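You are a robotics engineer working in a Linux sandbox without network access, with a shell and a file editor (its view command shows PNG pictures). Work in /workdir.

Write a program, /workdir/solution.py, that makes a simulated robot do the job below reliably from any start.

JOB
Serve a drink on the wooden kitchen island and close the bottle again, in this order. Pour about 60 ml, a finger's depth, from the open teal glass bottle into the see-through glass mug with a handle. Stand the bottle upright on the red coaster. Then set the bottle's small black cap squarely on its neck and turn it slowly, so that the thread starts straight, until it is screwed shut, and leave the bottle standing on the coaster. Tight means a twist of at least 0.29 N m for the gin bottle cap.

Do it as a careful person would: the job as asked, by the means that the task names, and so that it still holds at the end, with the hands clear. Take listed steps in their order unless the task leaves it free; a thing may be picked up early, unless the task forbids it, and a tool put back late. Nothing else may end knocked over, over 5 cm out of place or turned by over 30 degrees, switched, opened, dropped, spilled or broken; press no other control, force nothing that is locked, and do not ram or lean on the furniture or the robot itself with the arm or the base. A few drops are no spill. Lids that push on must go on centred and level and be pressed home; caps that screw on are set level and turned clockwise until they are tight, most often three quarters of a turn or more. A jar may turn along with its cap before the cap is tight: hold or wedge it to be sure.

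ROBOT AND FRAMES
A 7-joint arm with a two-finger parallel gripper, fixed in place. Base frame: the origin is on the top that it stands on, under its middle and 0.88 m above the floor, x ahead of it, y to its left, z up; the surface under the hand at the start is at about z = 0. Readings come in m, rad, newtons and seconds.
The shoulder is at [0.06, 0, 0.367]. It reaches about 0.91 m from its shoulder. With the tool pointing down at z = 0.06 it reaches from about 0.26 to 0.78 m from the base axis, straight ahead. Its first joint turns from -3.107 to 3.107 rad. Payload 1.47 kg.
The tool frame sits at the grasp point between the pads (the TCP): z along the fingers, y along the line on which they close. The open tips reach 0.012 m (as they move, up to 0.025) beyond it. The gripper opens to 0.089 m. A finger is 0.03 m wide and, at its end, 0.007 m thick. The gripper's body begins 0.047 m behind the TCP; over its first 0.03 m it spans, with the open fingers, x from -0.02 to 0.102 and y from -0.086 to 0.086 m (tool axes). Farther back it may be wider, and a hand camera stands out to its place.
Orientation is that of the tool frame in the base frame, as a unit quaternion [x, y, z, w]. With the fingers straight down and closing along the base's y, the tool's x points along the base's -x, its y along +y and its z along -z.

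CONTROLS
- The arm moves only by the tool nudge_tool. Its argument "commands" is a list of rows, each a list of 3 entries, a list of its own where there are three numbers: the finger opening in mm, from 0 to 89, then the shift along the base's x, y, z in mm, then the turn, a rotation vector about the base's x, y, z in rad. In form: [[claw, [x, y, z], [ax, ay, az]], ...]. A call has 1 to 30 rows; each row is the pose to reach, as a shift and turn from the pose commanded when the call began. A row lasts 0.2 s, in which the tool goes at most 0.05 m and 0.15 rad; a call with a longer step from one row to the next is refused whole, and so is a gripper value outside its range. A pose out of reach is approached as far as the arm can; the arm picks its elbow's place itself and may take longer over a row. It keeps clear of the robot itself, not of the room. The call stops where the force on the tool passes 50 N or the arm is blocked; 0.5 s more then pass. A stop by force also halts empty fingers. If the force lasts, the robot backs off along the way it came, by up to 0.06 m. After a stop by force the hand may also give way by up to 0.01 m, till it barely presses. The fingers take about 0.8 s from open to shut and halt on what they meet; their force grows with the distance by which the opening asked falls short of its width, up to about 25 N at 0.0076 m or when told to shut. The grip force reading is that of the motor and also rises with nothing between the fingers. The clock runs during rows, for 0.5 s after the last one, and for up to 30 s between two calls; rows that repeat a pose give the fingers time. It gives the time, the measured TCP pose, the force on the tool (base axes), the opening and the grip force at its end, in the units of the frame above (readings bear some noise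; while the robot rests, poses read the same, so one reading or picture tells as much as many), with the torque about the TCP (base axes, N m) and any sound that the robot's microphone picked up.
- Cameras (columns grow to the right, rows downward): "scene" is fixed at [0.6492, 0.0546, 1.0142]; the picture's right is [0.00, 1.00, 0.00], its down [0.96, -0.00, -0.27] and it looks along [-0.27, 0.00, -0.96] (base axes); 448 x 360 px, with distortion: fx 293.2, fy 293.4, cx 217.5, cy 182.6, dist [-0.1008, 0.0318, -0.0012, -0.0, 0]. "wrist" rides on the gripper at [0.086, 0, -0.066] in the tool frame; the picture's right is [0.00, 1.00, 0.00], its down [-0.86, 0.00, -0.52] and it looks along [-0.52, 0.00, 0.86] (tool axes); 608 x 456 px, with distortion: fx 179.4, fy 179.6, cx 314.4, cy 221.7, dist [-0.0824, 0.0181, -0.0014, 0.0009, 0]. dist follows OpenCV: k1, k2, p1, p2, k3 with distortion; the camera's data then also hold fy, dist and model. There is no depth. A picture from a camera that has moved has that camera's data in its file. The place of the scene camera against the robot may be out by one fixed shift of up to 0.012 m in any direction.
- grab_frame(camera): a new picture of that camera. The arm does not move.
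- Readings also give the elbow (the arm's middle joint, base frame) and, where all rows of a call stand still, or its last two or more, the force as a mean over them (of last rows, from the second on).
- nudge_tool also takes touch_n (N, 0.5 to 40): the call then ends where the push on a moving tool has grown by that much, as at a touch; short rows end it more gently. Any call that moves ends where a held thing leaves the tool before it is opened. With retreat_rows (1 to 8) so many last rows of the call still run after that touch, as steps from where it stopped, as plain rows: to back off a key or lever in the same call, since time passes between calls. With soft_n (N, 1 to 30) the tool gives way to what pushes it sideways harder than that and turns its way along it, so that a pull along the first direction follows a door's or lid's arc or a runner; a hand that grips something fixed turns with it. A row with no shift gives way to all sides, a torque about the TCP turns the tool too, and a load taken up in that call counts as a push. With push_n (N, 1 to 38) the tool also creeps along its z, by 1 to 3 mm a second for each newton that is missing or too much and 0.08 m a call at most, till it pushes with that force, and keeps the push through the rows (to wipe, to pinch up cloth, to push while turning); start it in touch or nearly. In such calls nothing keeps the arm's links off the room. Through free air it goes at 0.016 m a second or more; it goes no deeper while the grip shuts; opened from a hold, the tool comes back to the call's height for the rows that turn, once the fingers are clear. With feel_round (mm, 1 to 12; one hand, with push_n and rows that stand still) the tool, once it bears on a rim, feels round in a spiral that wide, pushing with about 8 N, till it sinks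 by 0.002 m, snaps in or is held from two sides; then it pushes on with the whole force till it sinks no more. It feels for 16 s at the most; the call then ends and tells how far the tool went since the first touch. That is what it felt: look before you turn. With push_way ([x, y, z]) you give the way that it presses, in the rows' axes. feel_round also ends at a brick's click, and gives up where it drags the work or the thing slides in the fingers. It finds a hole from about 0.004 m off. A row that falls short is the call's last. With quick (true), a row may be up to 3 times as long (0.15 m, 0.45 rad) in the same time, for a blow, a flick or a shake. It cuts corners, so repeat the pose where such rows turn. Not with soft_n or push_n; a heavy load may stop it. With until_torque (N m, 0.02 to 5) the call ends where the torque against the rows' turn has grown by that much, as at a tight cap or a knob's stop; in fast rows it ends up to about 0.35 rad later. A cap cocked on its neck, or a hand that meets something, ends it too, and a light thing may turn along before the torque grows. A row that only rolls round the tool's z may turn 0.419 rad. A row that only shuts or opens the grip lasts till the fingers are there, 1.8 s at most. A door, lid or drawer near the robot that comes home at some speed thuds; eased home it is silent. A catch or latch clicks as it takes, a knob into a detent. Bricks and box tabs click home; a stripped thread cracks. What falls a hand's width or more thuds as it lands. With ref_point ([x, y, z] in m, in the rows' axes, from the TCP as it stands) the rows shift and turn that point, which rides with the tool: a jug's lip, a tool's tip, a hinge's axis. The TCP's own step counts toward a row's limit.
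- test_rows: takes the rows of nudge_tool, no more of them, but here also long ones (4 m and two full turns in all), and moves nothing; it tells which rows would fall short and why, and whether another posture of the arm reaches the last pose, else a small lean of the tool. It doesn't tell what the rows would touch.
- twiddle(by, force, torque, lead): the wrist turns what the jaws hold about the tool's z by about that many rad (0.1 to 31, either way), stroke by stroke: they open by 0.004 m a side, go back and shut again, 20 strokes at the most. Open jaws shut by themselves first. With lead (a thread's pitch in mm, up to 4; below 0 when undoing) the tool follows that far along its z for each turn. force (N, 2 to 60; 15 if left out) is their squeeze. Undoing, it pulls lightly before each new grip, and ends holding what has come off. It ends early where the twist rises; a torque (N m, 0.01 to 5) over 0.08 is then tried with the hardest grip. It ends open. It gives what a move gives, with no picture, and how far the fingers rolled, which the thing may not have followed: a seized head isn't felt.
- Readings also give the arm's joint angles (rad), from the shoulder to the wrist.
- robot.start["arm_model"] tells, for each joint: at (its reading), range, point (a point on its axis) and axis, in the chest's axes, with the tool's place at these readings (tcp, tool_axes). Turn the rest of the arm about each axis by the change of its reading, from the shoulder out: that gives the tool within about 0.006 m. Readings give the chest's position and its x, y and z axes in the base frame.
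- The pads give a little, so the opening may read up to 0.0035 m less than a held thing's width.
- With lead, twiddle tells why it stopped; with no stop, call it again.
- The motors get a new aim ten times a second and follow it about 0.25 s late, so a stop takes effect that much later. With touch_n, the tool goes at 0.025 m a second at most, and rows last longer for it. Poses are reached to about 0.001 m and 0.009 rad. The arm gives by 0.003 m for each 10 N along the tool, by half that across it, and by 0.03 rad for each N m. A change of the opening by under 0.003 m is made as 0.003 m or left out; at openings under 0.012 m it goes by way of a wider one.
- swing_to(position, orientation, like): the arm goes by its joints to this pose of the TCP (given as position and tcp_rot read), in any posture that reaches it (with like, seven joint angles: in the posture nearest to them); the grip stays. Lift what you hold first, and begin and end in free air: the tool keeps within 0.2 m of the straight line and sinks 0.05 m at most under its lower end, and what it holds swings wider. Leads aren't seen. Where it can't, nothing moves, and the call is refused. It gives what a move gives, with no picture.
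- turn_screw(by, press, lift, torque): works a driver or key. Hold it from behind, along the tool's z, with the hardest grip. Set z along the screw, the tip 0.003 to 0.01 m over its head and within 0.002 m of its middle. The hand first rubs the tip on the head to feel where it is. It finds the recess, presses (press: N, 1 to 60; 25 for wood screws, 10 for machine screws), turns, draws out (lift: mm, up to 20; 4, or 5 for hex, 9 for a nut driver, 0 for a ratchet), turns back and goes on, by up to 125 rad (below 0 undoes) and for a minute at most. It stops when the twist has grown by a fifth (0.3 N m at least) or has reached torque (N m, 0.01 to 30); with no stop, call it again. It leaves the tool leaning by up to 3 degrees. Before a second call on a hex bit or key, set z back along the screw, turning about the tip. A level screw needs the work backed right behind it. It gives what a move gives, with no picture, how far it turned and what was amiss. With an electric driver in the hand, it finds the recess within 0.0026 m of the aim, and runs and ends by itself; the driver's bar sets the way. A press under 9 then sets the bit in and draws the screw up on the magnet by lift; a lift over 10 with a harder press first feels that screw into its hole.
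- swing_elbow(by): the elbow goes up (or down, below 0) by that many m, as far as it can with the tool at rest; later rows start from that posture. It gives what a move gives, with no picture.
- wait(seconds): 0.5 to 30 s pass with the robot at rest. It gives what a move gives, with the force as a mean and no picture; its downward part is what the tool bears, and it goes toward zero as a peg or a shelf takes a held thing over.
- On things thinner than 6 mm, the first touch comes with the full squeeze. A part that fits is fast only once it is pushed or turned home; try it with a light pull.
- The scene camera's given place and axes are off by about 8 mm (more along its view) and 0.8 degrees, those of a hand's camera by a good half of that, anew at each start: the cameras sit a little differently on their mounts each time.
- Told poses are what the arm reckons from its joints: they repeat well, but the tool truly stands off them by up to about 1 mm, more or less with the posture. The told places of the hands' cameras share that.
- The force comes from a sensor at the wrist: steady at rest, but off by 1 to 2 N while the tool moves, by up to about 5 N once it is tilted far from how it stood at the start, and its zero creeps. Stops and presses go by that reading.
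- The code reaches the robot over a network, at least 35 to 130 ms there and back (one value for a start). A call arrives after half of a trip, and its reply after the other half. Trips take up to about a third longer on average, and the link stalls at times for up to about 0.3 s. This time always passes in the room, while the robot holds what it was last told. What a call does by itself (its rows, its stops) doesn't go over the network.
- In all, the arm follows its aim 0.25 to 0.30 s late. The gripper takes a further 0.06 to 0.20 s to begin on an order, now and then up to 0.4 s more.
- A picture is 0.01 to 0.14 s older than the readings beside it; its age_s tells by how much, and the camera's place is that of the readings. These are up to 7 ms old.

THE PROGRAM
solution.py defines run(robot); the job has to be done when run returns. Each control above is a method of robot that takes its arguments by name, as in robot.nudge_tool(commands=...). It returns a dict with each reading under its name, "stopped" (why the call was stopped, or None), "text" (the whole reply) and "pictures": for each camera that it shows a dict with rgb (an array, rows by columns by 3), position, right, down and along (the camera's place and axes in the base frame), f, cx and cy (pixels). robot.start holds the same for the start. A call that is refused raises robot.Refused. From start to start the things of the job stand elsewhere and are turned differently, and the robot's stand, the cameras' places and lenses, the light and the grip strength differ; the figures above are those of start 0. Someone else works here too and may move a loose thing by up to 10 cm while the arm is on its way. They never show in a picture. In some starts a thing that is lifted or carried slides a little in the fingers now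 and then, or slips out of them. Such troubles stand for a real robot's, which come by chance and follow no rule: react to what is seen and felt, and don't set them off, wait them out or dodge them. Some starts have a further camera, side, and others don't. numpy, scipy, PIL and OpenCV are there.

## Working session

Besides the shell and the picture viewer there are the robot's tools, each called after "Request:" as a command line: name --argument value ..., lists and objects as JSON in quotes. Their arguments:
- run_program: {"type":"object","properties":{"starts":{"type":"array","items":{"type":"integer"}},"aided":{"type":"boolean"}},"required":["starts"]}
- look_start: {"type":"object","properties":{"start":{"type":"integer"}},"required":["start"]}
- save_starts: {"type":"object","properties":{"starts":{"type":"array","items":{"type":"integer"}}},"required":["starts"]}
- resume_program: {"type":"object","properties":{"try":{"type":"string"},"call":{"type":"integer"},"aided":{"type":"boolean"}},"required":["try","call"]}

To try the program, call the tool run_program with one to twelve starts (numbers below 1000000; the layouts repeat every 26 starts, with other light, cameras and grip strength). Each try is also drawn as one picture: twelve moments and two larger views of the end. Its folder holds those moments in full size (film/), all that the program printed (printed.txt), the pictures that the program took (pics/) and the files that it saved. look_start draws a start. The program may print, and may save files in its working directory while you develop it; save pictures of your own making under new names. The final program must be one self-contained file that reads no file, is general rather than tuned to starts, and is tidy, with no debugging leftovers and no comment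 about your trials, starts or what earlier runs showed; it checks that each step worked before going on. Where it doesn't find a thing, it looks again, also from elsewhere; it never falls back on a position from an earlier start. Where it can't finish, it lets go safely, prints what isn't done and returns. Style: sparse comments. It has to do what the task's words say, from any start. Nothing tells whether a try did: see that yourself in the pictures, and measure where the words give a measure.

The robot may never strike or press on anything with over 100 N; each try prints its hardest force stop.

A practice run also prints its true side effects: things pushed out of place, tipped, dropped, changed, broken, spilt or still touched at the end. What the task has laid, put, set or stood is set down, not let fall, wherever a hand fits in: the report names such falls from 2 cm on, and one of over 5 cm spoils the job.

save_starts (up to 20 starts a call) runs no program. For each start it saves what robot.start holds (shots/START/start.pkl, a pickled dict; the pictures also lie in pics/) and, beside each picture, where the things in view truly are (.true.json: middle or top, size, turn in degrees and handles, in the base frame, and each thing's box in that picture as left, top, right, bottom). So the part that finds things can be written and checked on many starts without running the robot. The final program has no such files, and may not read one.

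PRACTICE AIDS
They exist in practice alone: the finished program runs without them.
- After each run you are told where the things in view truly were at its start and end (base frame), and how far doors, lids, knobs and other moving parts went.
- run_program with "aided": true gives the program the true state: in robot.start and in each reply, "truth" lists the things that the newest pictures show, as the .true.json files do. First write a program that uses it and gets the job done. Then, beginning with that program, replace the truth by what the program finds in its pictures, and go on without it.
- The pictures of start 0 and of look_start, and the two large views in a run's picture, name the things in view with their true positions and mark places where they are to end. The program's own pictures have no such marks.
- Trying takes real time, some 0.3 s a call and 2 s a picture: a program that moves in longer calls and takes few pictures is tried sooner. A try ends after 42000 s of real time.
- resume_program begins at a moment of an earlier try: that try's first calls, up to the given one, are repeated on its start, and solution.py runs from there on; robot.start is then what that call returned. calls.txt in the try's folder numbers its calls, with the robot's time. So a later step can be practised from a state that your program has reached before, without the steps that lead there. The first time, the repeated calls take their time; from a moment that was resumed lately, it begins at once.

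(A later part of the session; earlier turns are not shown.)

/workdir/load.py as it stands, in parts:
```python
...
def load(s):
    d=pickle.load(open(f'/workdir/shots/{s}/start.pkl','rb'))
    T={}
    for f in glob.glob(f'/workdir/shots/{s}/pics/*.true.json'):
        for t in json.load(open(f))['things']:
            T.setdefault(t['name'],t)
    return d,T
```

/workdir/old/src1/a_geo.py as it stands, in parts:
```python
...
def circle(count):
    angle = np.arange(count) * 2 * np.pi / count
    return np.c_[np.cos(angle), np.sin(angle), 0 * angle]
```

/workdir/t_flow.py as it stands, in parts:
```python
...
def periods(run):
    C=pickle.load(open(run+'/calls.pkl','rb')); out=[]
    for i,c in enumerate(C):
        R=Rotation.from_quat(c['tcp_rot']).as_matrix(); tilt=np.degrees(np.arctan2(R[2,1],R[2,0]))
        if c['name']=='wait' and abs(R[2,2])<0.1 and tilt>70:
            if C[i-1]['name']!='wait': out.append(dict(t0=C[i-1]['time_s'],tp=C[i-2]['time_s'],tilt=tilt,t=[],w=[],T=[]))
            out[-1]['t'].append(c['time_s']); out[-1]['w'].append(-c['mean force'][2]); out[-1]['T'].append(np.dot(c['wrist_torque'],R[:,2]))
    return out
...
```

```bash
cd /workdir && cat src/c_view.py src/d_shapes.py src/e_eyes.py; cat src/z_log.py; cat sl.sh ph.sh
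```

```text
class View:
    """A picture, as the logarithm of its colours, with its camera."""

    def __init__(self, data):
        self.log = np.log(cv2.GaussianBlur(data["rgb"].astype(np.float32), (0, 0), 0.6) + 12)
        self.axes = np.array([data["right"], data["down"], data["along"]], float).T
        self.position = np.array(data["position"], float)
        self.focal = np.array([data["f"], data.get("fy", data["f"])])
        self.centre = np.array([data["cx"], data["cy"]])
        self.dist = data.get("dist", np.zeros(5))

    def placed(self, position, axes):
        view = copy.copy(self)
        view.position, view.axes = position, axes
        return view

    def pixels(self, points):
        local = (points - self.position) @ self.axes
        x, y = np.moveaxis(np.clip(local[..., :2] / np.maximum(local[..., 2:], 1e-6), -4, 4), -1, 0)
        k1, k2, p1, p2, k3 = self.dist
        r = x * x + y * y
        gain = 1 + r * (k1 + r * (k2 + r * k3))
        bent = [x * gain + 2 * p1 * x * y + p2 * (r + 2 * x * x), y * gain + 2 * p2 * x * y + p1 * (r + 2 * y * y)]
        return np.stack(bent, -1) * self.focal + self.centre

    def colours(self, points):
        u, v = np.moveaxis(self.pixels(points).astype(np.float32), -1, 0)
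        return cv2.remap(self.log, u, v, cv2.INTER_LINEAR, borderValue=(np.nan,) * 3)

    def sides(self, points, normals, gap):
        """The colours just inside and just outside an outline."""
        pixel = np.linalg.norm(points - self.position, axis=-1, keepdims=True) / self.focal[0]
        offset = np.maximum(gap, 1.2 * pixel) * normals / np.linalg.norm(normals, axis=-1, keepdims=True)
        return self.colours(points - offset), self.colours(points + offset)

    def rim(self, feet, radius, height, angles):
        """Points of level circles, and their outward normals across the line of sight."""
        radial = level(angles)
        points = feet[:, None] + np.expand_dims(radius, -1) * radial + np.expand_dims(height, -1) * UP
        sight = points - self.position
        lift = -np.sign(sight[..., 2:]) * np.sum(radial * sight, -1, keepdims=True)
        return points, radial * np.abs(sight[..., 2:]) + lift * UP

    def outline(self, feet, profile):
        """Points and normals on the silhouettes of round things, and which of them show."""
        towards = self.position - feet
        facing = np.arctan2(towards[:, 1:2], towards[:, :1])
        distance = np.hypot(towards[:, 1:2], towards[:, :1])
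        share = np.linspace(0.06, 0.94, 8)
        parts, before = [], 0 * facing
        for (r0, z0), (r1, z1) in zip(profile, profile[1:]):
            slope = (r1 - r0) / (z1 - z0)
            grazing = np.arccos(np.clip((r0 + slope * (towards[:, 2:] - z0)) / distance, -1, 1))
            for side in (-1, 1):
                flank = self.rim(feet, r0 + (r1 - r0) * share, z0 + (z1 - z0) * share, facing + side * grazing)[0]
                normals = level(facing + side * grazing + 0 * share) - slope * UP
                parts.append((flank, normals, np.repeat(np.sin(grazing) > 0.05, 8, 1)))
                arc = self.rim(feet, r0, z0, facing + side * (before + (grazing - before) * share))
                parts.append((*arc, np.repeat(grazing - before > 0.05, 8, 1)))
            before = grazing
        top = self.rim(feet, *profile[-1], facing + np.pi + (np.pi - before) * np.linspace(-0.95, 0.95, 16))
        parts.append((*top, np.repeat(before < 3, 16, 1)))
        return [np.concatenate(part, 1) for part in zip(*parts)]


def search(score, centre, half, step, finest):
    """The parameters near centre at which score(candidates, step) is highest, from coarse to fine."""
    centre, half = np.array(centre, float), np.array(half, float) * np.ones(len(centre))
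    while True:
        spans = [step * np.arange(-count, count + 1) for count in np.round(half / step)]
        candidates = centre + np.stack(np.meshgrid(*spans), -1).reshape(-1, len(centre))
        values = np.concatenate([score(candidates[k:k + 4000], step) for k in range(0, len(candidates), 4000)])
        centre = candidates[values.argmax()]
        if step <= finest:
            return centre, values.max()
        half, step = np.minimum(half, 2 * step), step / 2.5


def finger_edges():
    """Points on the outline of the open fingers and their outward normals, in the tool frame."""
    edges = [((-0.015, 0.0444, -0.014), (-0.015, 0.0444, 0.009), (0, -1, 0), 8),
             ((-0.012, 0.0444, 0.012), (0.011, 0.0444, 0.012), (0, -1, 0), 8),
             ((0.015, 0.0464, 0.012), (0.015, 0.0504, 0.012), (0.8, 0, 0.6), 5),
             ((0.015, 0.0516, 0.010), (0.015, 0.0516, 0.001), (0, 1, 0), 6)]
    points = np.vstack([np.linspace(start, end, count) for start, end, _, count in edges])
    normals = np.vstack([[normal] * count for _, _, normal, count in edges])
    return np.vstack([points, points * [1, -1, 1]]), np.vstack([normals, normals * [1, -1, 1]])


def soft_mean(values, weights=None):
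    return np.average(np.nan_to_num(np.tanh(values)), -1, weights)


def outline_step(view, feet, profile, gap):
    points, normals, shown = view.outline(feet, profile)
    inside, outside = view.sides(points, normals, gap)
    return inside - outside, shown


def bottle_score(view, feet, gap):
    step, shown = outline_step(view, feet, BOTTLE, gap)
    return soft_mean(step @ [-4, 4, 0], shown)


def mug_score(view, feet, gap):
    step, shown = outline_step(view, feet, MUG, gap)
    return soft_mean(np.maximum(step @ [-1.5, -1.5, -1.5] - 6 * np.abs(step @ [1, -1, 0]), -0.2), shown)


def cap_score(view, feet, gap):
    step, shown = outline_step(view, feet, CAP, gap)
    return soft_mean(step @ [-1.2, 0, 0], shown)


def cap_contrast(view, feet, gap):
    points, normals, shown = view.outline(feet, CAP)
    inside, outside = np.exp(view.sides(points, normals, gap))
    return np.average(np.nan_to_num(outside - inside)[..., 0], -1, shown)


def cap_fit(views, near, end):
    """Fits a cap with one end along end, towards the camera; tells the score, its spot and its closed end."""
    axes = np.eye(3) if end[2] else leaning(heading(end), np.pi / 2)
    views = [view.placed(view.position @ axes, axes.T @ view.axes) for view in views]
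    offset = (0.012 if end[2] else 0.0175) * UP - 0.012 * end

    def feet(spots):
        return (np.c_[spots, np.zeros(len(spots))] + offset) @ axes

    spot, value = search(lambda spots, gap: sum(cap_contrast(view, feet(spots), gap) for view in views),
                         near, 0.015, 0.003, 0.0005)
    view, foot = views[-1], feet(spot[None])
    front = heading(view.position - foot[0]) + np.linspace(-0.9, 0.9, 16)
    face, rim, flank = (np.median(view.colours(view.rim(foot, *circle)[0])[0], 0).mean() for circle in
                        ((0.01, 0.024, ALL_ROUND), (0.0162, 0.024, front), (0.0175, 0.012, front)))
    hollow = rim + flank - 2 * face > 1.6
    return value, spot, -end if hollow else end


def coaster_score(view, feet, gap):
    inside, outside = (view.colours(view.rim(feet, radius, COASTER_Z, ALL_ROUND)[0])
                       for radius in (0.044 - gap, 0.064 + gap))
    return soft_mean((inside - outside) @ [3, -3, 0])


def neck_score(view, feet, gap):
    """The inner edge of the dark ring round the neck, seen from above."""
    inside, outside = view.sides(*view.rim(feet, NECK_RADIUS, RING_Z + 0.001, ALL_ROUND), gap)
    return soft_mean((inside - outside) @ [1, 1, 0])


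def ring_score(view, feet, gap):
    """The same ring as a dark band, seen from close by."""
    points, normals = view.rim(feet, 0.015, RING_Z, ALL_ROUND)
    band, around = view.sides(points, normals, 0.0012 - gap), view.sides(points, normals, 0.0012 + gap)
    return sum(soft_mean(1.5 * (light - dark)[..., 1]) for dark, light in zip(band, around)) / 2


SCORES = {"coaster": coaster_score, "bottle": bottle_score, "cap": cap_score, "mug": mug_score}


class Eyes:
    """The cameras. The open fingers tell where the wrist camera truly sits on its mount."""

    def __init__(self, arm):
        self.arm = arm
        view = View(arm.robot.start["pictures"]["wrist"])
        self.mount, self.mount_axes = arm.axes.T @ (view.position - arm.position), arm.axes.T @ view.axes
        self.wrist_shift, self.scene_shift, self.finger_fit = np.zeros(3), np.zeros(3), -1

    def grab(self, camera):
        return View(self.arm.robot.grab_frame(camera=camera)["pictures"][camera])

    def calibrate(self, view):
        points, normals = finger_edges()

        def score(shifts, gap):
            inside, outside = view.sides(points - (shifts @ view.axes.T)[:, None], normals, gap)
            return soft_mean((outside - inside) @ [1.5, 0, -0.75])

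        shift, fit = search(score, [0, 0, 0.012], [0.014, 0.014, 0.024], 0.002, 0.0002)
        if fit > self.finger_fit:
            self.wrist_shift, self.finger_fit = view.axes @ shift, fit

    def wrist(self, pose=None):
        """A new picture of the wrist camera, with the tool where it is or at the pose given."""
        view = self.grab("wrist")
        if self.arm.width > 0.088:
            self.calibrate(view.placed(self.mount, self.mount_axes))
        position, axes = pose or (self.arm.position, self.arm.axes)
        return view.placed(position + axes @ (self.mount + self.wrist_shift), axes @ self.mount_axes)

    def scene(self):
        view = self.grab("scene")
        return view.placed(view.position + self.scene_shift, view.axes)

    def island(self):
        """The island's edge, where its yellow wood meets the floor."""
        yaws, offsets = (a.ravel() for a in np.meshgrid(np.arange(-1.2, 1.2, 0.025), np.arange(0, 0.36, 0.008)))
        out = level(yaws + np.pi / 2)[:, None]
        edges = level(yaws)[:, None] * np.linspace(0.25, 0.9, 20)[:, None] + out * offsets[:, None, None]
        steps = [view.colours(edges - gap * out) - view.colours(edges + gap * out)
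                 for view in (self.wrist(), self.scene()) for gap in (0.01, 0.03)]
        best = np.nan_to_num(np.clip(np.array(steps) @ [0, 1, -1], -0.2, 0.2)).mean((0, 2)).argmax()
        return Room(yaws[best], offsets[best])

    def held_ring(self, expected):
        """Where the neck ring of the held bottle is, in the tool frame."""
        axes = sideways(0.0)
        view, foot = self.wrist((np.zeros(3), axes)), axes @ expected - RING_Z * UP

        def score(feet, gap):
            doubt = 0.3 * np.tanh(np.linalg.norm(feet - foot, axis=1) / 0.02)
            return 2 * bottle_score(view, feet, gap) + ring_score(view, feet, gap) - doubt

        foot = search(score, foot - 0.036 * UP, [0.018, 0.002, 0.044], 0.002, 0.0004)[0]
        return axes.T @ (foot + RING_Z * UP) * [1, 0, 1]


import pickle as _pk, sys as _sys, time as _time
class _Stop(Exception): pass
class _Logged:
    def __init__(s,robot):
        s.r=robot; s.start=robot.start; s.Refused=robot.Refused; s.T={}; s.meta=[]; s.calls=[]; s.last=robot.start; s.n=0; s.shown={}
        s.take(robot.start)
    def take(s,r):
        t=r.get('truth') or []
        if isinstance(t,dict): t=t.get('things',[])
        for a in t: s.T[a['name']]=a
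    def __getattr__(s,name):
        def call(**kw):
            s.n+=1; r=getattr(s.r,name)(**kw); s.take(r)
            if name=='grab_frame':
                f=_sys._getframe(1); st=[]
                while f and len(st)<6: st.append(f.f_code.co_name); f=f.f_back
                if not s.meta: print('grab keys',list(r))
                s.meta.append(dict(n=s.n,cam=kw['camera'],stack=st,reading={k:s.last[k] for k in ('position','tcp_rot','gripper_width','time_s')},truth={k:s.T[k] for k in s.T if k in ('gin bottle','glass mug','coaster','gin bottle cap')}))
                _pk.dump(s.meta,open('meta.pkl','wb'))
                if 'position' in r and np.linalg.norm(np.subtract(r['position'],s.last['position']))>0.00015: print('   drift',np.subtract(r['position'],s.last['position']))
                return r
            if 'position' not in r: return r
            s.last=r; out=''; s.calls.append(dict(n=s.n,name=name,**{k:r.get(k) for k in ('time_s','position','tcp_rot','mean force','wrist_torque')})); _pk.dump(s.calls,open('calls.pkl','wb'))
            for k,n in (('gin bottle','B'),('glass mug','M'),('coaster','C'),('gin bottle cap','K')):
                if k in s.T:
                    a=s.T[k]; v=(tuple(a['centre']),a.get('yaw'),a.get('tilt'))
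                    if s.shown.get(k)!=v:
                        s.shown[k]=v; out+=' %s%s y%s t%s'%(n,list(v[0]),v[1],v[2])
                        c=Rotation.from_quat(r['tcp_rot']).as_matrix().T@(np.array(v[0])-r['position'])
                        if np.linalg.norm(c)<0.06: out+=' in%s'%np.round(c*1000).astype(int).tolist()
            print(' #%d'%s.n,name[:5],r['time_s'],r['position'],'F',r.get('mean force',r['wrist_force']),'T',r['wrist_torque'],'w',r['gripper_width'],'g',r['grasp_force'],'q',np.round(r['joint angles'],2).tolist(),out,(r['stopped'] or '')[:70])
            return r
        return call
def _wrap(name):
    f=getattr(Job,name)
    def g(s,*a,**k):
        print('==',name)
        if name==_STOP_AT: raise _Stop()
        if name=='meter' and _SKIP: s.done.add(POUR); return
        try: return f(s,*a,**k)
        finally:
            if name=='meter': print('  poured',s.poured,'weight',s.weight)
    setattr(Job,name,g)
for _n in 'survey take_bottle pour meter stand_bottle take_cap turn_cap set_cap screw_cap tighten let_go'.split(): _wrap(_n)
_lr=Job.let_run
def _let_run(s):
    r=_lr(s); print('  > ran %.3f at %.2f'%(r,np.degrees(np.arctan2(s.arm.axes[2,1],s.arm.axes[2,0])))); return r
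Job.let_run=_let_run
_loc=Job.locate
def _locate(s,score,views,near,reach,z=0.0,step=0.006,avoid=()):
    t=_time.process_time(); spot,v=_loc(s,score,views,near,reach,z,step,avoid)
    n=score.__name__[:-6]; T=s.arm.robot.T.get(dict(bottle='gin bottle',neck='gin bottle',mug='glass mug',coaster='coaster',cap='gin bottle cap')[n]); e=''
    if T: e='err %s'%np.round((spot-T['centre'][:2]+(0.015*level(np.radians(T['yaw']))[:2] if n=='mug' else 0))*1000,1)
    print('  >',_sys._getframe(2).f_code.co_name,n,np.round(spot,4),'%.2f'%v,np.round([score(w,at(spot,z)[None],0.001)[0] for w in views],2),e,'%.1fs'%(_time.process_time()-t),'fit %.2f'%s.eyes.finger_fit,np.round(s.eyes.wrist_shift*1000,1))
    return spot,v
Job.locate=_locate
_hr=Eyes.held_ring
def _held(s,e):
    r=_hr(s,e); print('  > ring',np.round(r*1000,1)); return r
Eyes.held_ring=_held
_ce=Job.cap_end
def _cap_end(s,views,lines):
    if len(lines)>1:
        sight=views[-1].position-at(s.place['cap'],0); v=[cap_fit(views,s.place['cap'],l*np.copysign(1,l@sight))[0]/len(views) for l in lines]
        print('  > up %.2f lying %.2f'%(v[0],max(v[1:])))
    e=_ce(s,views,lines); K=s.arm.robot.T.get('gin bottle cap'); print('  > end',np.round(e,2),np.round(s.place['cap'],4),K and (K['centre'],K['yaw'],K['tilt'])); return e
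Job.cap_end=_cap_end
def _flip(s):
    s.survey()
    if not getattr(s,'flipped',0):
        s.flipped=1; rng=np.random.default_rng(int(s.arm.robot.start['pictures']['scene']['rgb'].sum())); kind=rng.integers(3); print('KIND',kind)
        Job.cap_end=lambda s,v,l:l[0]
        for _ in range(3):
            s.come_over_cap(leaning(*s.cap_way(s.place['cap']))); s.refind('cap',[s.eyes.wrist()],0.42)
            st=s.turning_way(-UP); s.turn_cap(-UP)
            if st[0,3]<0: break
        if kind==0: s.turn_cap(level(st[-1,2]))
        if kind==1: s.turn_cap(level(st[-1,2]+rng.uniform(-1,1)*0+np.pi)); 
        if kind==2:
            to=s.place['cap']; a=s.arm; y=st[-1,2]; s.come_over_cap(leaning(y,0)); a.move(*tip_pose(*to,y,0,0.03)); a.feel(*tip_pose(*(to-0.003*level(y)[:2]),y,0),4); a.grip(0)
            y2=y+rng.uniform(0.4,2.9); a.travel([tip_pose(*to,k,0,0.02) for k in np.linspace(y,y2,5)]); a.feel(*tip_pose(*to,y2,0,-0.005),3); a.grip(89)
        Job.cap_end=_cap_end; print('NOW FIX')
    s.take_cap(); s.arm.robot.grab_frame(camera='wrist'); print('HELD',s.arm.robot.T.get('gin bottle cap')); s.let_go(); raise _Stop()
if _STOP_AT=='flip': Job.work=_flip
def _inspect(s):
    a=s.arm; m=s.place['mug']; s.rise(); R=s.room; ah=m@R.along[:2]
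    o=[]
    for t in np.arange(-2.4,-0.8,0.1):
        for z in (0.025,0.045,0.07):
            ax=sideways(R.yaw+t,np.pi/2); p=at(m,z)-0.03*ax[:,0]; p=p-ax[:,2]*(R.inset(p)+0.04)/-np.sin(t)
            o.append((abs(t+1.6)+30*z,(p,ax),[(p,ax),(at(p,HIGH_Z),ax)]))
    p,ax=s.choose(o,s.posts('bottle','mug')); a.swing(at(p,HIGH_Z),ax); a.move(p,ax); s.eyes.wrist(); s.rise()
_sb=Job.stand_bottle
def _sb2(s):
    _sb(s)
    if not _SKIP:
        try: _inspect(s)
        except Failed as e: print('inspect failed',e)
    if _STOP_AT=='level': raise _Stop()
Job.stand_bottle=_sb2
_run=run
def run(robot):
    import traceback
    try: _run(_Logged(robot))
    except _Stop: pass
    except Exception: traceback.print_exc(file=_sys.stdout)
    print('\n'*2500)
# short log
grep -v '^$' runs/$1/printed.txt | sed 's/ T \[[^]]*\]//; s/ g [0-9.]*//; s/ [0-9.]*s fit .*//; s/stopped in row \([0-9]*\): the force on.*/TOUCH\1/'
for r in "$@"; do echo "## $r"; sh sl.sh $r | grep -E '^==|Trouble|Not done|inspect failed|Traceback|Error|> ran 0.[0-9]*[1-9]' | cut -c1-110 | sed 's/== //; s/  > ran //' | tr '\n' ';' | cut -c1-900; echo; done
```

```bash
cd /workdir && cat solution.py | head -80; python3 -c "
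import pickle,numpy as np
d=pickle.load(open('runs/024_start17/s.pkl','rb'))
print(len(d)); print(d[:3])
from collections import Counter
print(Counter(x[0] for x in d))"; python3 -c "import matplotlib; print(matplotlib.__version__)"
```

```text
import numpy as np, pickle
def run(robot):
    L=[]
    def rec(k,r): L.append((k,r['time_s'],r.get('mean force'),r['wrist_force'],r['wrist_torque']))
    for i in range(14):
        rec('move',robot.nudge_tool(commands=[[89,[0,0,3*(-1)**(i//3)],[0,0,0.04*(-1)**(i//3)]]]*2))
        for j in range(14): rec('wait',robot.wait(seconds=0.5))
    for i in range(25):
        rec('still',robot.nudge_tool(commands=[[89,[0,0,0],[0,0,0]]]*4))
    for i in range(40):
        rec('tiny',robot.nudge_tool(commands=[[89,[0,0,0.5*(-1)**i],[0,0,0]]]*2)); rec('wait',robot.wait(seconds=0.5))
    for i in range(40):
        rec('big',robot.nudge_tool(commands=[[89,[0,0,5],[0,0,0]],[89,[0,0,0],[0,0,0]]])); rec('wait',robot.wait(seconds=0.5))
    for i in range(10): rec('long',robot.wait(seconds=5))
    pickle.dump(L,open('s.pkl','wb')); print(robot.wait(seconds=0.5)['text'])
405
[('move', 1.0, None, [0.2, -0.1, 0.1], [0.01, 0.04, -0.01]), ('wait', 2.0, [0.14, -0.1, 0.07], [0.1, -0.1, 0.0], [0.01, 0.02, -0.01]), ('wait', 3.1, [0.14, -0.12, 0.06], [0.2, -0.1, 0.1], [0.02, 0.03, -0.01])]
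Counter({'wait': 276, 'tiny': 40, 'big': 40, 'still': 25, 'move': 14, 'long': 10})Traceback (most recent call last):
  File "<string>", line 1, in <module>
    import matplotlib; print(matplotlib.__version__)
    ^^^^^^^^^^^^^^^^^
ModuleNotFoundError: No module named 'matplotlib'
```

```bash
cd /workdir && cat > t_s.py <<'E'
import pickle,numpy as np,cv2
ims=[]
for r in ('024_start17','024_start21'):
    d=pickle.load(open(f'runs/{r}/s.pkl','rb'))
    T=d[-1][1]
    for ax in (2,0):
      for a,b in ((0,T/2),(T/2,T)):
        im=np.full((200,1600,3),255,np.uint8)
        for y in np.arange(-0.5,0.51,0.1): cv2.line(im,(0,int(100-y*200)),(1600,int(100-y*200)),(220,220,220) if abs(y)>0.01 else (150,150,150))
        for k,t,m,w,_ in d:
            x=int((t-a)/(b-a)*1600)
            if k in('move','tiny','big'): cv2.line(im,(x,0),(x,200),dict(move=(0,0,255),tiny=(200,200,255),big=(200,255,200))[k])
            if m is not None: cv2.circle(im,(x,int(100-m[ax]*200)),2,(255,0,0) if k!='still' else (0,150,0),-1)
        cv2.putText(im,f'{r} ax{ax} {a:.0f}-{b:.0f}',(5,15),0,0.5,(0,0,0))
        ims.append(im)
cv2.imwrite('view/s.png',np.vstack(ims))
E
python3 t_s.py
```

```text
(no output)
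```

View /workdir/view/s.png

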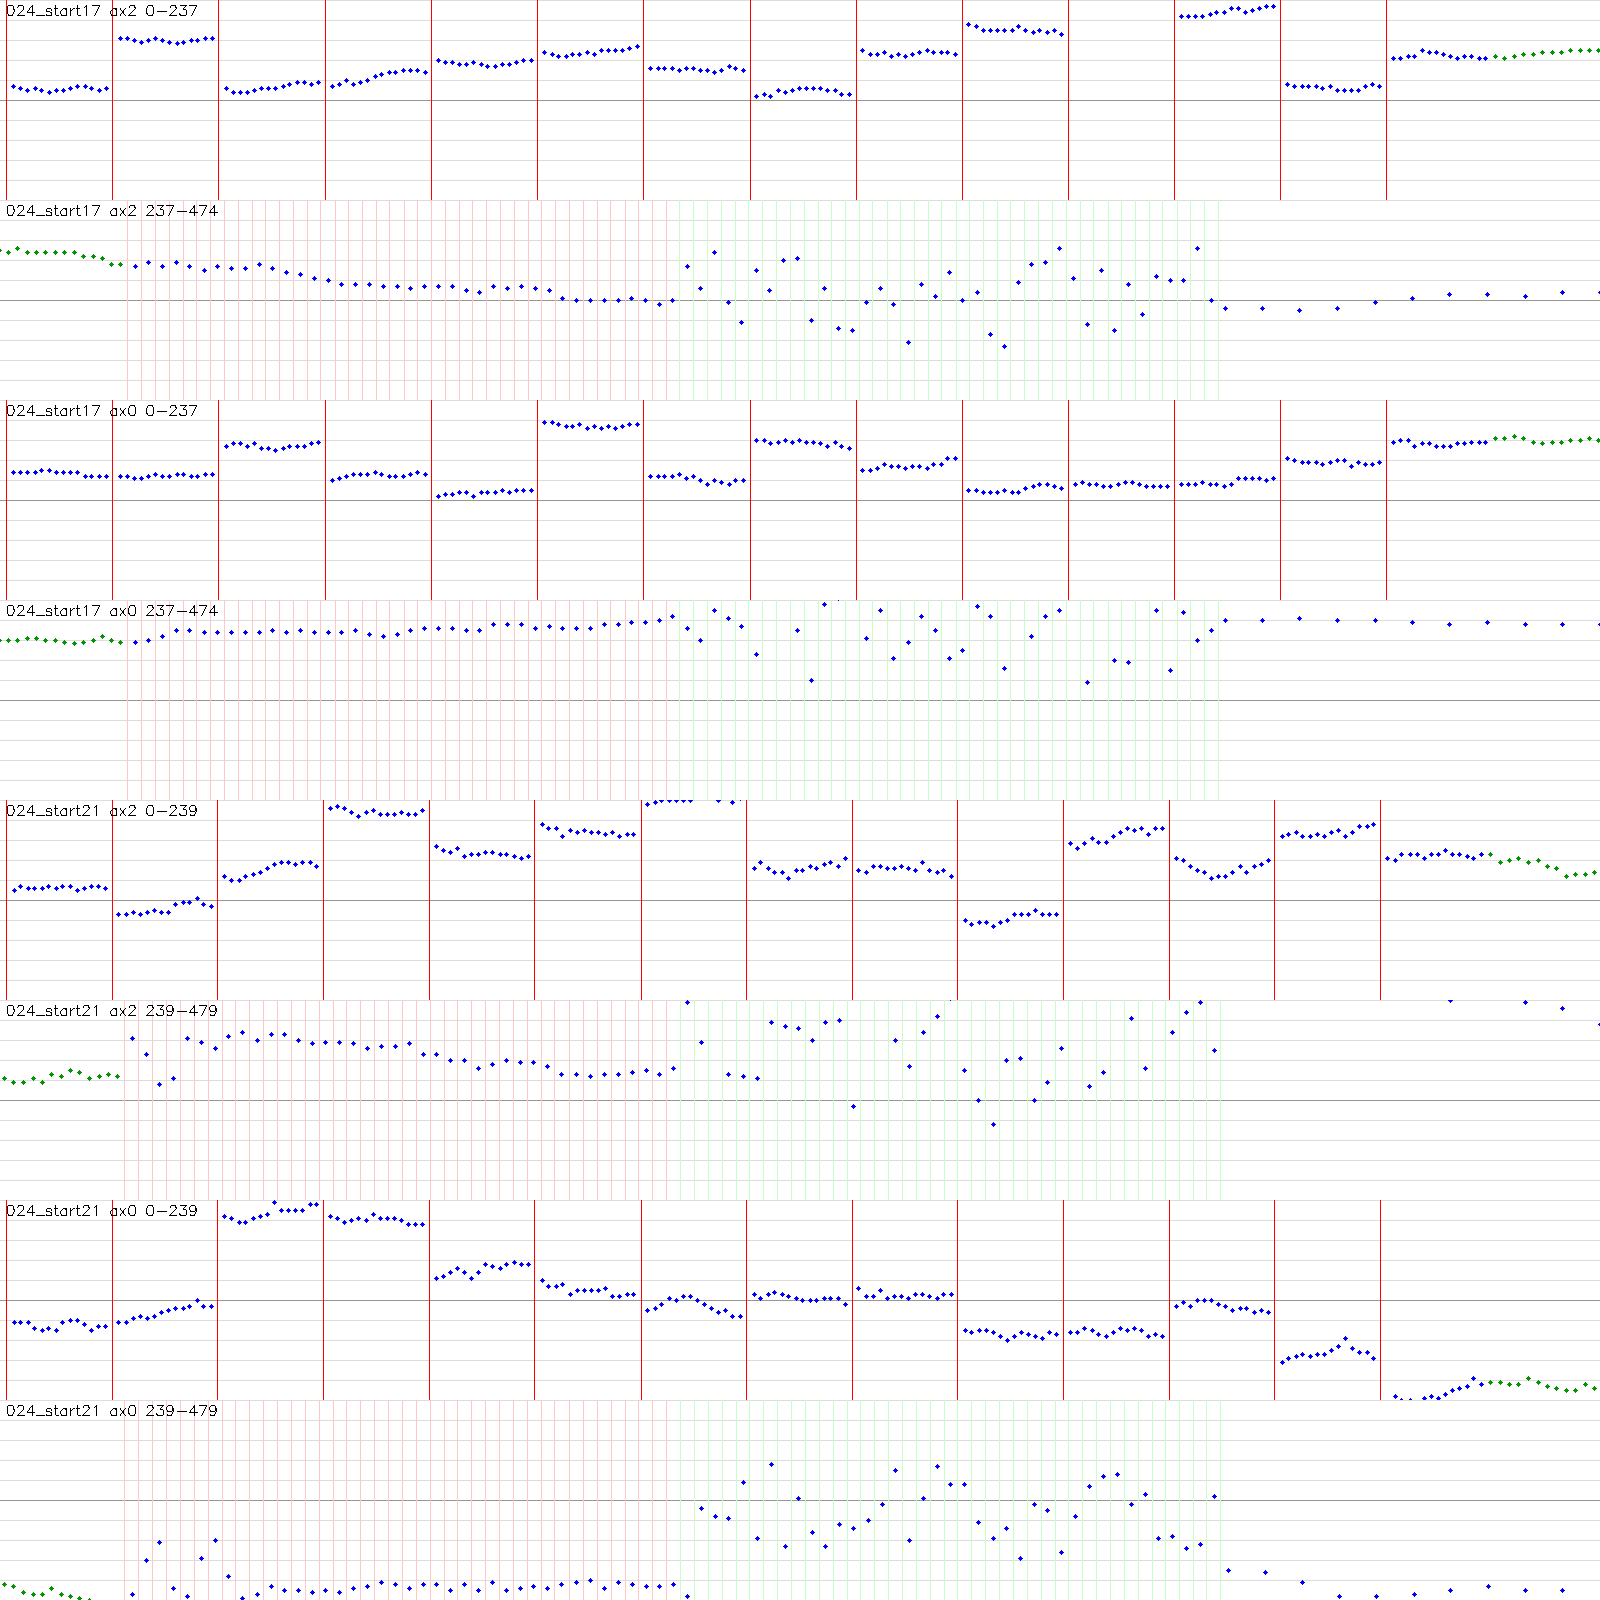

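```bash
cd /workdir && cat t_flow.py | head -40; ls runs | grep -c .; ls runs/*/calls.pkl | wc -l; sh sl.sh 023_start16 | awk '/== meter/,/poured/' | cut -c1-150; python3 - <<'E'
import pickle,numpy as np
for r in ('024_start17','024_start21'):
    d=pickle.load(open(f'/workdir/runs/{r}/s.pkl','rb'))
    rests=[];cur=None
    for k,t,m,w,_ in d:
        if k=='move': cur=[];rests.append(cur)
        elif k in('wait','still') and m: cur.append((t,*m))
        elif k=='tiny': break
    for lag in (1,2,4,8,12):
        v=np.concatenate([np.array(c)[lag:,1:]-np.array(c)[:-lag,1:] for c in rests]); dt=np.mean(np.diff(np.array(rests[0])[:,0]))*lag
        print(r,lag,round(dt,1),np.round(np.sqrt((v**2).mean(0)),4), np.round(np.sqrt((v**2).mean()/dt),4))
    b=np.array([d[i+1][2] for i in range(len(d)) if d[i][0]=='big']); print('offset',np.diff(b,axis=0).std(0)/2**.5)
E
```

```text
import pickle,glob,numpy as np,sys
from scipy.spatial.transform import Rotation
np.set_printoptions(precision=2,suppress=True,linewidth=200)
def periods(run):
    C=pickle.load(open(run+'/calls.pkl','rb')); out=[]
    for i,c in enumerate(C):
        R=Rotation.from_quat(c['tcp_rot']).as_matrix(); tilt=np.degrees(np.arctan2(R[2,1],R[2,0]))
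        if c['name']=='wait' and abs(R[2,2])<0.1 and tilt>70:
            if C[i-1]['name']!='wait': out.append(dict(t0=C[i-1]['time_s'],tp=C[i-2]['time_s'],tilt=tilt,t=[],w=[],T=[]))
            out[-1]['t'].append(c['time_s']); out[-1]['w'].append(-c['mean force'][2]); out[-1]['T'].append(np.dot(c['wrist_torque'],R[:,2]))
    return out
if __name__=='__main__':
  for run in sorted(sum((glob.glob(a) for a in sys.argv[1:]),[])):
    print(run)
    for p in periods(run):
        if p['tilt']>93: print('  %.2f'%p['tilt'],'dt %.2f'%np.diff(p['t']).mean(),(100*-np.diff(p['w'])).round().astype(int))
75
12
== meter
 #32 nudge 36.1 [0.2269, 0.2102, 0.1253] F [-0.3, -0.1, -7.0] w 0.0828 q [0.47, 0.98, 0.07, 1.76, 0.35, 1.93, 1.8]  B[0.228, 0.205, 0.125] y-172.0 t87
  > ring [102.4   0.    7.2]
 #34 nudge 37.3 [0.2344, 0.2124, 0.1249] F [-0.1, -0.2, -6.9] w 0.0828 q [0.46, 1.0, 0.08, 1.73, 0.35, 1.94, 1.77]  B[0.235, 0.208, 0.124] y-170.0 t90
 #35 wait 38.3 [0.2344, 0.2124, 0.125] F [-0.13, -0.28, -6.92] w 0.0828 q [0.46, 1.0, 0.08, 1.73, 0.35, 1.94, 1.77]  B[0.235, 0.208, 0.125] y-170.0 t9
 #36 wait 39.4 [0.2344, 0.2124, 0.125] F [-0.17, -0.25, -6.91] w 0.0828 q [0.46, 1.0, 0.08, 1.73, 0.35, 1.94, 1.77]  
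 #37 wait 40.4 [0.2344, 0.2124, 0.125] F [-0.18, -0.26, -6.93] w 0.0828 q [0.46, 1.0, 0.08, 1.73, 0.35, 1.94, 1.77]  
  > ran 0.000 at 89.83
 #38 nudge 41.4 [0.2344, 0.2128, 0.1311] F [0.1, -0.4, -6.9] w 0.0828 q [0.44, 0.98, 0.08, 1.74, 0.35, 1.94, 1.74]  B[0.235, 0.208, 0.13] y-170.0 t92 
 #39 wait 42.4 [0.2344, 0.2127, 0.1309] F [0.06, -0.2, -6.97] w 0.0828 q [0.44, 0.98, 0.08, 1.74, 0.35, 1.94, 1.74]  
 #40 wait 43.5 [0.2344, 0.2127, 0.131] F [0.02, -0.19, -6.96] w 0.0828 q [0.44, 0.98, 0.08, 1.74, 0.35, 1.94, 1.74]  
 #41 wait 44.5 [0.2344, 0.2127, 0.131] F [0.02, -0.17, -6.99] w 0.0828 q [0.44, 0.98, 0.08, 1.74, 0.35, 1.94, 1.74]  
  > ran 0.000 at 92.00
 #42 nudge 45.5 [0.2347, 0.2113, 0.1362] F [-0.2, -0.2, -6.8] w 0.0828 q [0.43, 0.97, 0.1, 1.75, 0.34, 1.95, 1.7]  B[0.236, 0.207, 0.135] y-167.0 t95 
 #43 wait 46.5 [0.2346, 0.2114, 0.1361] F [0.01, -0.2, -6.84] w 0.0828 q [0.43, 0.97, 0.1, 1.75, 0.34, 1.95, 1.7]  
 #44 wait 47.6 [0.2346, 0.2114, 0.1361] F [0.0, -0.2, -6.83] w 0.0828 q [0.43, 0.97, 0.1, 1.75, 0.34, 1.95, 1.7]  
 #45 wait 48.6 [0.2346, 0.2114, 0.1361] F [0.01, -0.19, -6.84] w 0.0828 q [0.43, 0.97, 0.1, 1.75, 0.34, 1.95, 1.7]  
  > ran 0.000 at 94.90
 #46 nudge 49.6 [0.234, 0.2108, 0.1401] F [-0.3, 0.1, -7.0] w 0.0828 q [0.43, 0.96, 0.1, 1.76, 0.34, 1.95, 1.68]  B[0.235, 0.206, 0.139] y-166.0 t96 i
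 #47 wait 50.6 [0.234, 0.2108, 0.14] F [-0.19, 0.18, -7.02] w 0.0828 q [0.43, 0.96, 0.1, 1.76, 0.34, 1.95, 1.68]  
 #48 wait 51.7 [0.234, 0.2108, 0.14] F [-0.18, 0.18, -6.99] w 0.0828 q [0.43, 0.96, 0.1, 1.76, 0.34, 1.95, 1.68]  
 #49 wait 52.7 [0.234, 0.2108, 0.14] F [-0.17, 0.18, -6.99] w 0.0828 q [0.43, 0.96, 0.1, 1.76, 0.34, 1.95, 1.68]  
  > ran 0.064 at 96.43
 #50 nudge 53.7 [0.2346, 0.2093, 0.146] F [0.1, 0.0, -6.6] w 0.0828 q [0.41, 0.94, 0.11, 1.77, 0.34, 1.95, 1.64]  B[0.235, 0.205, 0.145] y-165.0 t99 i
 #51 wait 54.7 [0.2348, 0.2093, 0.1459] F [-0.1, 0.02, -6.58] w 0.0828 q [0.41, 0.94, 0.11, 1.77, 0.34, 1.95, 1.64]  B[0.236, 0.205, 0.144] y-165.0 t9
 #52 wait 55.8 [0.2348, 0.2093, 0.1459] F [-0.11, 0.01, -6.51] w 0.0828 q [0.41, 0.94, 0.11, 1.77, 0.34, 1.95, 1.64]  
 #53 wait 56.8 [0.2348, 0.2093, 0.1459] F [-0.11, 0.01, -6.44] w 0.0828 q [0.41, 0.94, 0.11, 1.77, 0.34, 1.95, 1.64]  
 #54 wait 57.9 [0.2348, 0.2093, 0.146] F [-0.09, 0.0, -6.39] w 0.0828 q [0.41, 0.94, 0.11, 1.77, 0.34, 1.95, 1.64]  B[0.236, 0.205, 0.145] y-165.0 t99
 #55 wait 58.9 [0.2348, 0.2093, 0.146] F [-0.11, 0.0, -6.38] w 0.0828 q [0.41, 0.94, 0.11, 1.77, 0.34, 1.95, 1.64]  
 #56 wait 59.9 [0.2348, 0.2093, 0.146] F [-0.06, -0.01, -6.35] w 0.0828 q [0.41, 0.94, 0.11, 1.77, 0.34, 1.95, 1.64]  
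 #57 wait 61.0 [0.2348, 0.2093, 0.146] F [-0.06, 0.01, -6.35] w 0.0828 q [0.41, 0.94, 0.11, 1.77, 0.34, 1.95, 1.64]  
 #58 wait 62.0 [0.2348, 0.2093, 0.146] F [-0.05, 0.02, -6.37] w 0.0828 q [0.41, 0.94, 0.11, 1.77, 0.34, 1.95, 1.64]  
  > ran 0.323 at 99.16
 #59 nudge 63.0 [0.2353, 0.2081, 0.1492] F [-0.3, 0.0, -6.7] w 0.0825 q [0.4, 0.93, 0.12, 1.78, 0.33, 1.96, 1.61]  B[0.237, 0.203, 0.148] y-162.0 t101
 #60 wait 64.0 [0.2353, 0.2081, 0.1491] F [-0.29, 0.05, -6.5] w 0.0825 q [0.4, 0.93, 0.12, 1.78, 0.33, 1.96, 1.61]  
 #61 wait 65.1 [0.2353, 0.2081, 0.1491] F [-0.3, 0.05, -6.46] w 0.0825 q [0.4, 0.93, 0.12, 1.78, 0.33, 1.96, 1.61]  
 #62 wait 66.1 [0.2353, 0.2081, 0.1491] F [-0.29, 0.06, -6.42] w 0.0825 q [0.4, 0.93, 0.12, 1.78, 0.33, 1.96, 1.61]  
 #63 wait 67.2 [0.2353, 0.2082, 0.1491] F [-0.28, 0.1, -6.44] w 0.0825 q [0.4, 0.93, 0.12, 1.78, 0.33, 1.96, 1.61]  
  > ran 0.120 at 101.10
 #64 nudge 68.2 [0.2344, 0.2072, 0.1518] F [-0.3, 0.0, -6.1] w 0.0825 q [0.4, 0.93, 0.12, 1.78, 0.33, 1.96, 1.6]  B[0.236, 0.203, 0.15] y-162.0 t102 i
 #65 wait 69.2 [0.2344, 0.2073, 0.1518] F [-0.19, 0.05, -6.08] w 0.0825 q [0.4, 0.93, 0.12, 1.78, 0.33, 1.96, 1.6]  
 #66 wait 70.2 [0.2344, 0.2073, 0.1518] F [-0.19, 0.05, -6.02] w 0.0825 q [0.4, 0.93, 0.12, 1.78, 0.33, 1.96, 1.6]  
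  > ran 0.187 at 101.78
  poured 0.6934601595909347 weight 6.9
024_start17 1 1.1 [0.0104 0.0107 0.0105] 0.0103
024_start17 2 2.1 [0.0137 0.0139 0.0141] 0.0096
024_start17 4 4.2 [0.0173 0.0193 0.0202] 0.0092
024_start17 8 8.4 [0.0199 0.0299 0.0287] 0.0091
024_start17 12 12.6 [0.0221 0.041  0.0308] 0.0091
offset [0.17408217 0.12236332 0.1228074 ]
024_start21 1 1.1 [0.0186 0.0188 0.018 ] 0.018
024_start21 2 2.1 [0.0249 0.0241 0.0224] 0.0164
024_start21 4 4.2 [0.0332 0.0346 0.031 ] 0.0161
024_start21 8 8.4 [0.0445 0.0471 0.0456] 0.0158
024_start21 12 12.6 [0.0559 0.0498 0.0563] 0.0152
offset [0.13712556 0.15669499 0.1742128 ]
```

```bash
cd /workdir && cat > t_gls.py <<'E'
import pickle,glob,numpy as np,sys
from scipy.optimize import minimize
from t_flow import periods
D={0:18.2,10:13.5,13:14,16:23,17:13.5,18:15.4,21:20,22:14.5,23:13.5,24:15.3,25:16,32:17}
runs={k:periods(f'runs/023_start{k}') for k in D}
ON=np.radians(np.arange(90,100,0.03))
def sim(P,k,tau,p):
    # poured at each reading and in the end, for each onset
    poured=0*ON; out=[]; t=P[0]['t0']-0.4
    def adv(tilt,until):
        nonlocal poured,t
        n=max(1,int((until-t)/0.3))
        for _ in range(n):
            e=np.maximum(k*(np.radians(tilt)-ON)-poured,0); poured=poured+np.minimum(e,(until-t)/n*0.3/tau*(e/0.3)**p)
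        t=until
    for i,q in enumerate(P):
        if i: adv(P[i-1]['tilt'],q['t0']-0.5)
        for tt in q['t']: adv(q['tilt'],tt-0.4); out.append(poured)
    adv(q['tilt'],tt+0.45)
    return np.array(out).T,poured
def post(P,k,tau,p,walk=0.013,off=0.12,slope=0.3):
    t=np.concatenate([q['t'] for q in P]); w=np.concatenate([q['w'] for q in P]); r=np.concatenate([[i]*len(q['t']) for i,q in enumerate(P)]); th=np.radians([P[i]['tilt']-90 for i in r])
    t=t-t[0]; C=100+off**2*(r[:,None]==r)+walk**2*np.minimum.outer(t,t)+0.005**2*np.eye(len(t))+slope**2*np.outer(th,th)
    m,end=sim(P,k,tau,p); res=w-w[0]+m
    ll=-0.5*np.einsum('ij,ij->i',res@np.linalg.inv(C),res)-0.5*np.linalg.slogdet(C)[1]
    return ll,end
def nll(x,use=True,**kw):
    s=0
    for n,P in runs.items():
        ll=[]
        for walk in (0.007,0.01,0.013,0.017):
            l,end=post(P,*x,walk=walk,**kw); ll.append(l-(0.5*((end-D[n]*0.0373)/0.03)**2 if use else 0))
        ll=np.array(ll); s-=ll.max()+np.log(np.exp(ll-ll.max()).sum())
    return s
if __name__=='__main__':
  for p in (1,1.5,None):
    f=(lambda x:nll([*x,p])) if p else nll
    o=minimize(f,[8,4.5] if p else [8,4.5,1.2],method='Nelder-Mead',options=dict(xatol=0.02,fatol=0.02)); x=[*o.x,p] if p else o.x
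    print('p',p,np.round(x,2),round(o.fun,1)); E=[]
    for n,P in runs.items():
        ll,end=post(P,*x); w=np.exp(ll-ll.max()); w/=w.sum(); m=w@end; E.append(m-D[n]*0.0373)
        print('  ',n,'est %.2f +- %.2f true %.2f'%(m,np.sqrt(w@(end-m)**2),D[n]*0.0373),'onset %.2f'%np.degrees(w@ON),'last %.2f'%P[-1]['tilt'])
    print('  err',np.mean(E).round(3),np.std(E).round(3))
E
time python3 t_gls.py
```

```text
p 1 [11.22  4.33  1.  ] -667.0
   0 est 0.65 +- 0.06 true 0.68 onset 94.41 last 98.80
   10 est 0.59 +- 0.05 true 0.50 onset 95.39 last 99.12
   13 est 0.41 +- 0.05 true 0.52 onset 94.66 last 97.99
   16 est 0.78 +- 0.05 true 0.86 onset 97.17 last 101.78
   17 est 0.62 +- 0.07 true 0.50 onset 94.29 last 97.94
   18 est 0.50 +- 0.09 true 0.57 onset 94.05 last 97.40
   21 est 0.55 +- 0.05 true 0.75 onset 94.15 last 97.40
   22 est 0.55 +- 0.06 true 0.54 onset 93.29 last 96.57
   23 est 0.53 +- 0.06 true 0.50 onset 93.96 last 96.86
   24 est 0.51 +- 0.06 true 0.57 onset 96.10 last 99.25
   25 est 0.59 +- 0.05 true 0.60 onset 93.58 last 97.51
   32 est 0.71 +- 0.05 true 0.63 onset 95.74 last 99.64
  err -0.02 0.086
p 1.5 [11.59  6.51  1.5 ] -667.8
   0 est 0.66 +- 0.06 true 0.68 onset 94.03 last 98.80
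   10 est 0.60 +- 0.06 true 0.50 onset 94.97 last 99.12
   13 est 0.44 +- 0.05 true 0.52 onset 94.19 last 97.99
   16 est 0.81 +- 0.07 true 0.86 onset 96.66 last 101.78
   17 est 0.62 +- 0.07 true 0.50 onset 93.95 last 97.94
   18 est 0.52 +- 0.08 true 0.57 onset 93.56 last 97.40
   21 est 0.57 +- 0.06 true 0.75 onset 93.70 last 97.40
   22 est 0.57 +- 0.06 true 0.54 onset 92.84 last 96.57
   23 est 0.54 +- 0.06 true 0.50 onset 93.55 last 96.86
   24 est 0.52 +- 0.06 true 0.57 onset 95.69 last 99.25
   25 est 0.62 +- 0.06 true 0.60 onset 93.11 last 97.51
   32 est 0.72 +- 0.06 true 0.63 onset 95.39 last 99.64
  err -0.004 0.081
p None [11.55  5.76  1.38] -667.8
   0 est 0.66 +- 0.06 true 0.68 onset 94.13 last 98.80
   10 est 0.60 +- 0.05 true 0.50 onset 95.08 last 99.12
   13 est 0.43 +- 0.05 true 0.52 onset 94.31 last 97.99
   16 est 0.80 +- 0.07 true 0.86 onset 96.81 last 101.78
   17 est 0.62 +- 0.07 true 0.50 onset 94.06 last 97.94
   18 est 0.52 +- 0.08 true 0.57 onset 93.68 last 97.40
   21 est 0.57 +- 0.05 true 0.75 onset 93.83 last 97.40
   22 est 0.56 +- 0.06 true 0.54 onset 92.95 last 96.57
   23 est 0.54 +- 0.06 true 0.50 onset 93.66 last 96.86
   24 est 0.51 +- 0.06 true 0.57 onset 95.80 last 99.25
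   25 est 0.61 +- 0.06 true 0.60 onset 93.23 last 97.51
   32 est 0.72 +- 0.06 true 0.63 onset 95.49 last 99.64
  err -0.007 0.082
real	0m6.541s
user	0m6.595s
sys	0m0.054s
```

```bash
cd /workdir && ls runs/023_start16 runs/023_start16/pics runs/023_start16/film | head -80; python3 - <<'E'
import pickle
m=pickle.load(open('/workdir/runs/023_start16/meta.pkl','rb'))
for i,a in enumerate(m[:24]): print(i,a['n'],a['cam'],a['stack'][1:5],a['reading']['time_s'])
E
cat t_lev2.py
```

```text
runs/023_start16:
calls.pkl
calls.txt
film
film.png
meta.pkl
pics
printed.txt
solution.py

runs/023_start16/film:
00_0s.png
01_6s.png
02_20s.png
03_32s.png
04_49s.png
05_64s.png
06_81s.png
07_102s.png
08_121s.png
09_147s.png
10_181s.png
11_211s.png

runs/023_start16/pics:
000_scene.json
000_scene.png
000_wrist.json
000_wrist.png
001_wrist.json
001_wrist.png
002_scene.json
002_scene.png
003_wrist.json
003_wrist.png
005_wrist.json
005_wrist.png
008_wrist.json
008_wrist.png
009_scene.json
009_scene.png
011_scene.json
011_scene.png
013_wrist.json
013_wrist.png
015_wrist.json
015_wrist.png
020_wrist.json
020_wrist.png
023_wrist.json
023_wrist.png
025_wrist.json
025_wrist.png
028_wrist.json
028_wrist.png
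029_wrist.json
029_wrist.png
030_scene.json
030_scene.png
033_wrist.json
033_wrist.png
034_scene.json
034_scene.png
035_wrist.json
035_wrist.png
037_wrist.json
037_wrist.png
079_wrist.json
079_wrist.png
084_scene.json
084_scene.png
085_wrist.json
085_wrist.png
087_wrist.json
087_wrist.png
094_wrist.json
094_wrist.png
099_wrist.json
099_wrist.png
104_wrist.json
0 1 wrist ['wrist', 'island', 'survey', 'g'] 0.0
1 2 scene ['scene', 'island', 'survey', 'g'] 0.0
2 3 wrist ['wrist', 'survey', 'g', 'work'] 0.0
3 5 wrist ['wrist', 'survey', 'g', 'work'] 3.7
4 7 wrist ['wrist', 'survey', 'g', 'work'] 5.5
5 8 scene ['scene', 'find_all', 'survey', 'g'] 5.5
6 10 scene ['scene', 'take_bottle', 'g', 'work'] 8.3
7 12 wrist ['wrist', 'take_bottle', 'g', 'work'] 10.6
8 14 wrist ['wrist', 'take_bottle', 'g', 'work'] 12.2
9 18 wrist ['wrist', 'held_ring', '_held', 'take_bottle'] 18.1
10 20 wrist ['wrist', 'held_ring', '_held', 'check_hold'] 19.9
11 22 wrist ['wrist', 'held_ring', '_held', 'check_hold'] 22.3
12 24 wrist ['wrist', 'held_ring', '_held', 'check_hold'] 28.1
13 25 wrist ['wrist', 'pour', 'g', 'work'] 28.1
14 26 scene ['scene', 'pour', 'g', 'work'] 28.1
15 29 wrist ['wrist', 'pour', 'g', 'work'] 32.3
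16 30 scene ['scene', 'pour', 'g', 'work'] 32.3
17 31 wrist ['wrist', 'held_ring', '_held', 'check_hold'] 32.3
18 33 wrist ['wrist', 'held_ring', '_held', 'check_hold'] 36.1
19 68 wrist ['wrist', 'held_ring', '_held', 'check_hold'] 72.8
20 71 scene ['scene', 'stand_bottle', 'g', '_sb2'] 80.6
21 72 wrist ['wrist', 'held_ring', '_held', 'check_hold'] 80.6
22 74 wrist ['wrist', 'held_ring', '_held', 'check_hold'] 84.1
23 80 wrist ['wrist', 'stand_bottle', 'g', '_sb2'] 92.4
from data import *
import sys
for f in 'a_geo b_arm c_view d_shapes'.split(): exec(open('src/%s.py'%f).read())
ims=[];L=[]
for run in sorted(sum((glob.glob(a) for a in sys.argv[1:]),[])):
    P=[m for m in pics(run) if '_inspect' in m['stack'][:3]]
    if not P: continue
    m=P[-1]; v=true_view(View,m,run); t=m['truth']['glass mug']; c=at(np.array(t['centre'][:2])-0.015*level(np.radians(t['yaw']))[:2],0)
    f=heading(v.position-c); A=f+np.linspace(-1.2,1.2,260); Z=np.linspace(0.04,-0.005,361)
    pts=c+0.0345*level(A)[None]+Z[:,None,None]*UP; u=v.pixels(pts).astype(np.float32)
    im=cv2.remap(data(m['file'])['rgb'],u[...,0],u[...,1],cv2.INTER_CUBIC).astype(float); im=(255*(im/np.percentile(im,99)).clip(0,1)**0.8).astype(np.uint8)
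    im=np.hstack([im,np.zeros((361,50,3),np.uint8)])
    for z in range(0,40):
        y=(40-z)*8; cv2.line(im,(260,y),(266+8*(z%5==0),y),(255,255,255),1)
        if z%5==0: cv2.putText(im,str(z),(278,y+4),0,0.4,(255,255,255),1)
    pl=[l.split()[1][:5] for l in open(run+'/printed.txt') if 'poured' in l]
    ims.append(im); L.append('%s %s cz%.0f'%(run[10:],pl[0],1000*v.position[2]))
sheet(ims,4,labels=L)
```

```bash
cd /workdir && python3 - <<'E'
import cv2,numpy as np
r='runs/023_start16/'
a=[cv2.imread(r+p) for p in ('film/05_64s.png','pics/035_wrist.png','pics/037_wrist.png','pics/079_wrist.png')]
print([x.shape for x in a])
a=[cv2.resize(x,(800,600),interpolation=cv2.INTER_CUBIC) for x in a]
cv2.imwrite('view/m.png',np.vstack([np.hstack(a[:2]),np.hstack(a[2:])]))
E
```

```text
[(400, 640, 3), (456, 608, 3), (456, 608, 3), (456, 608, 3)]
```

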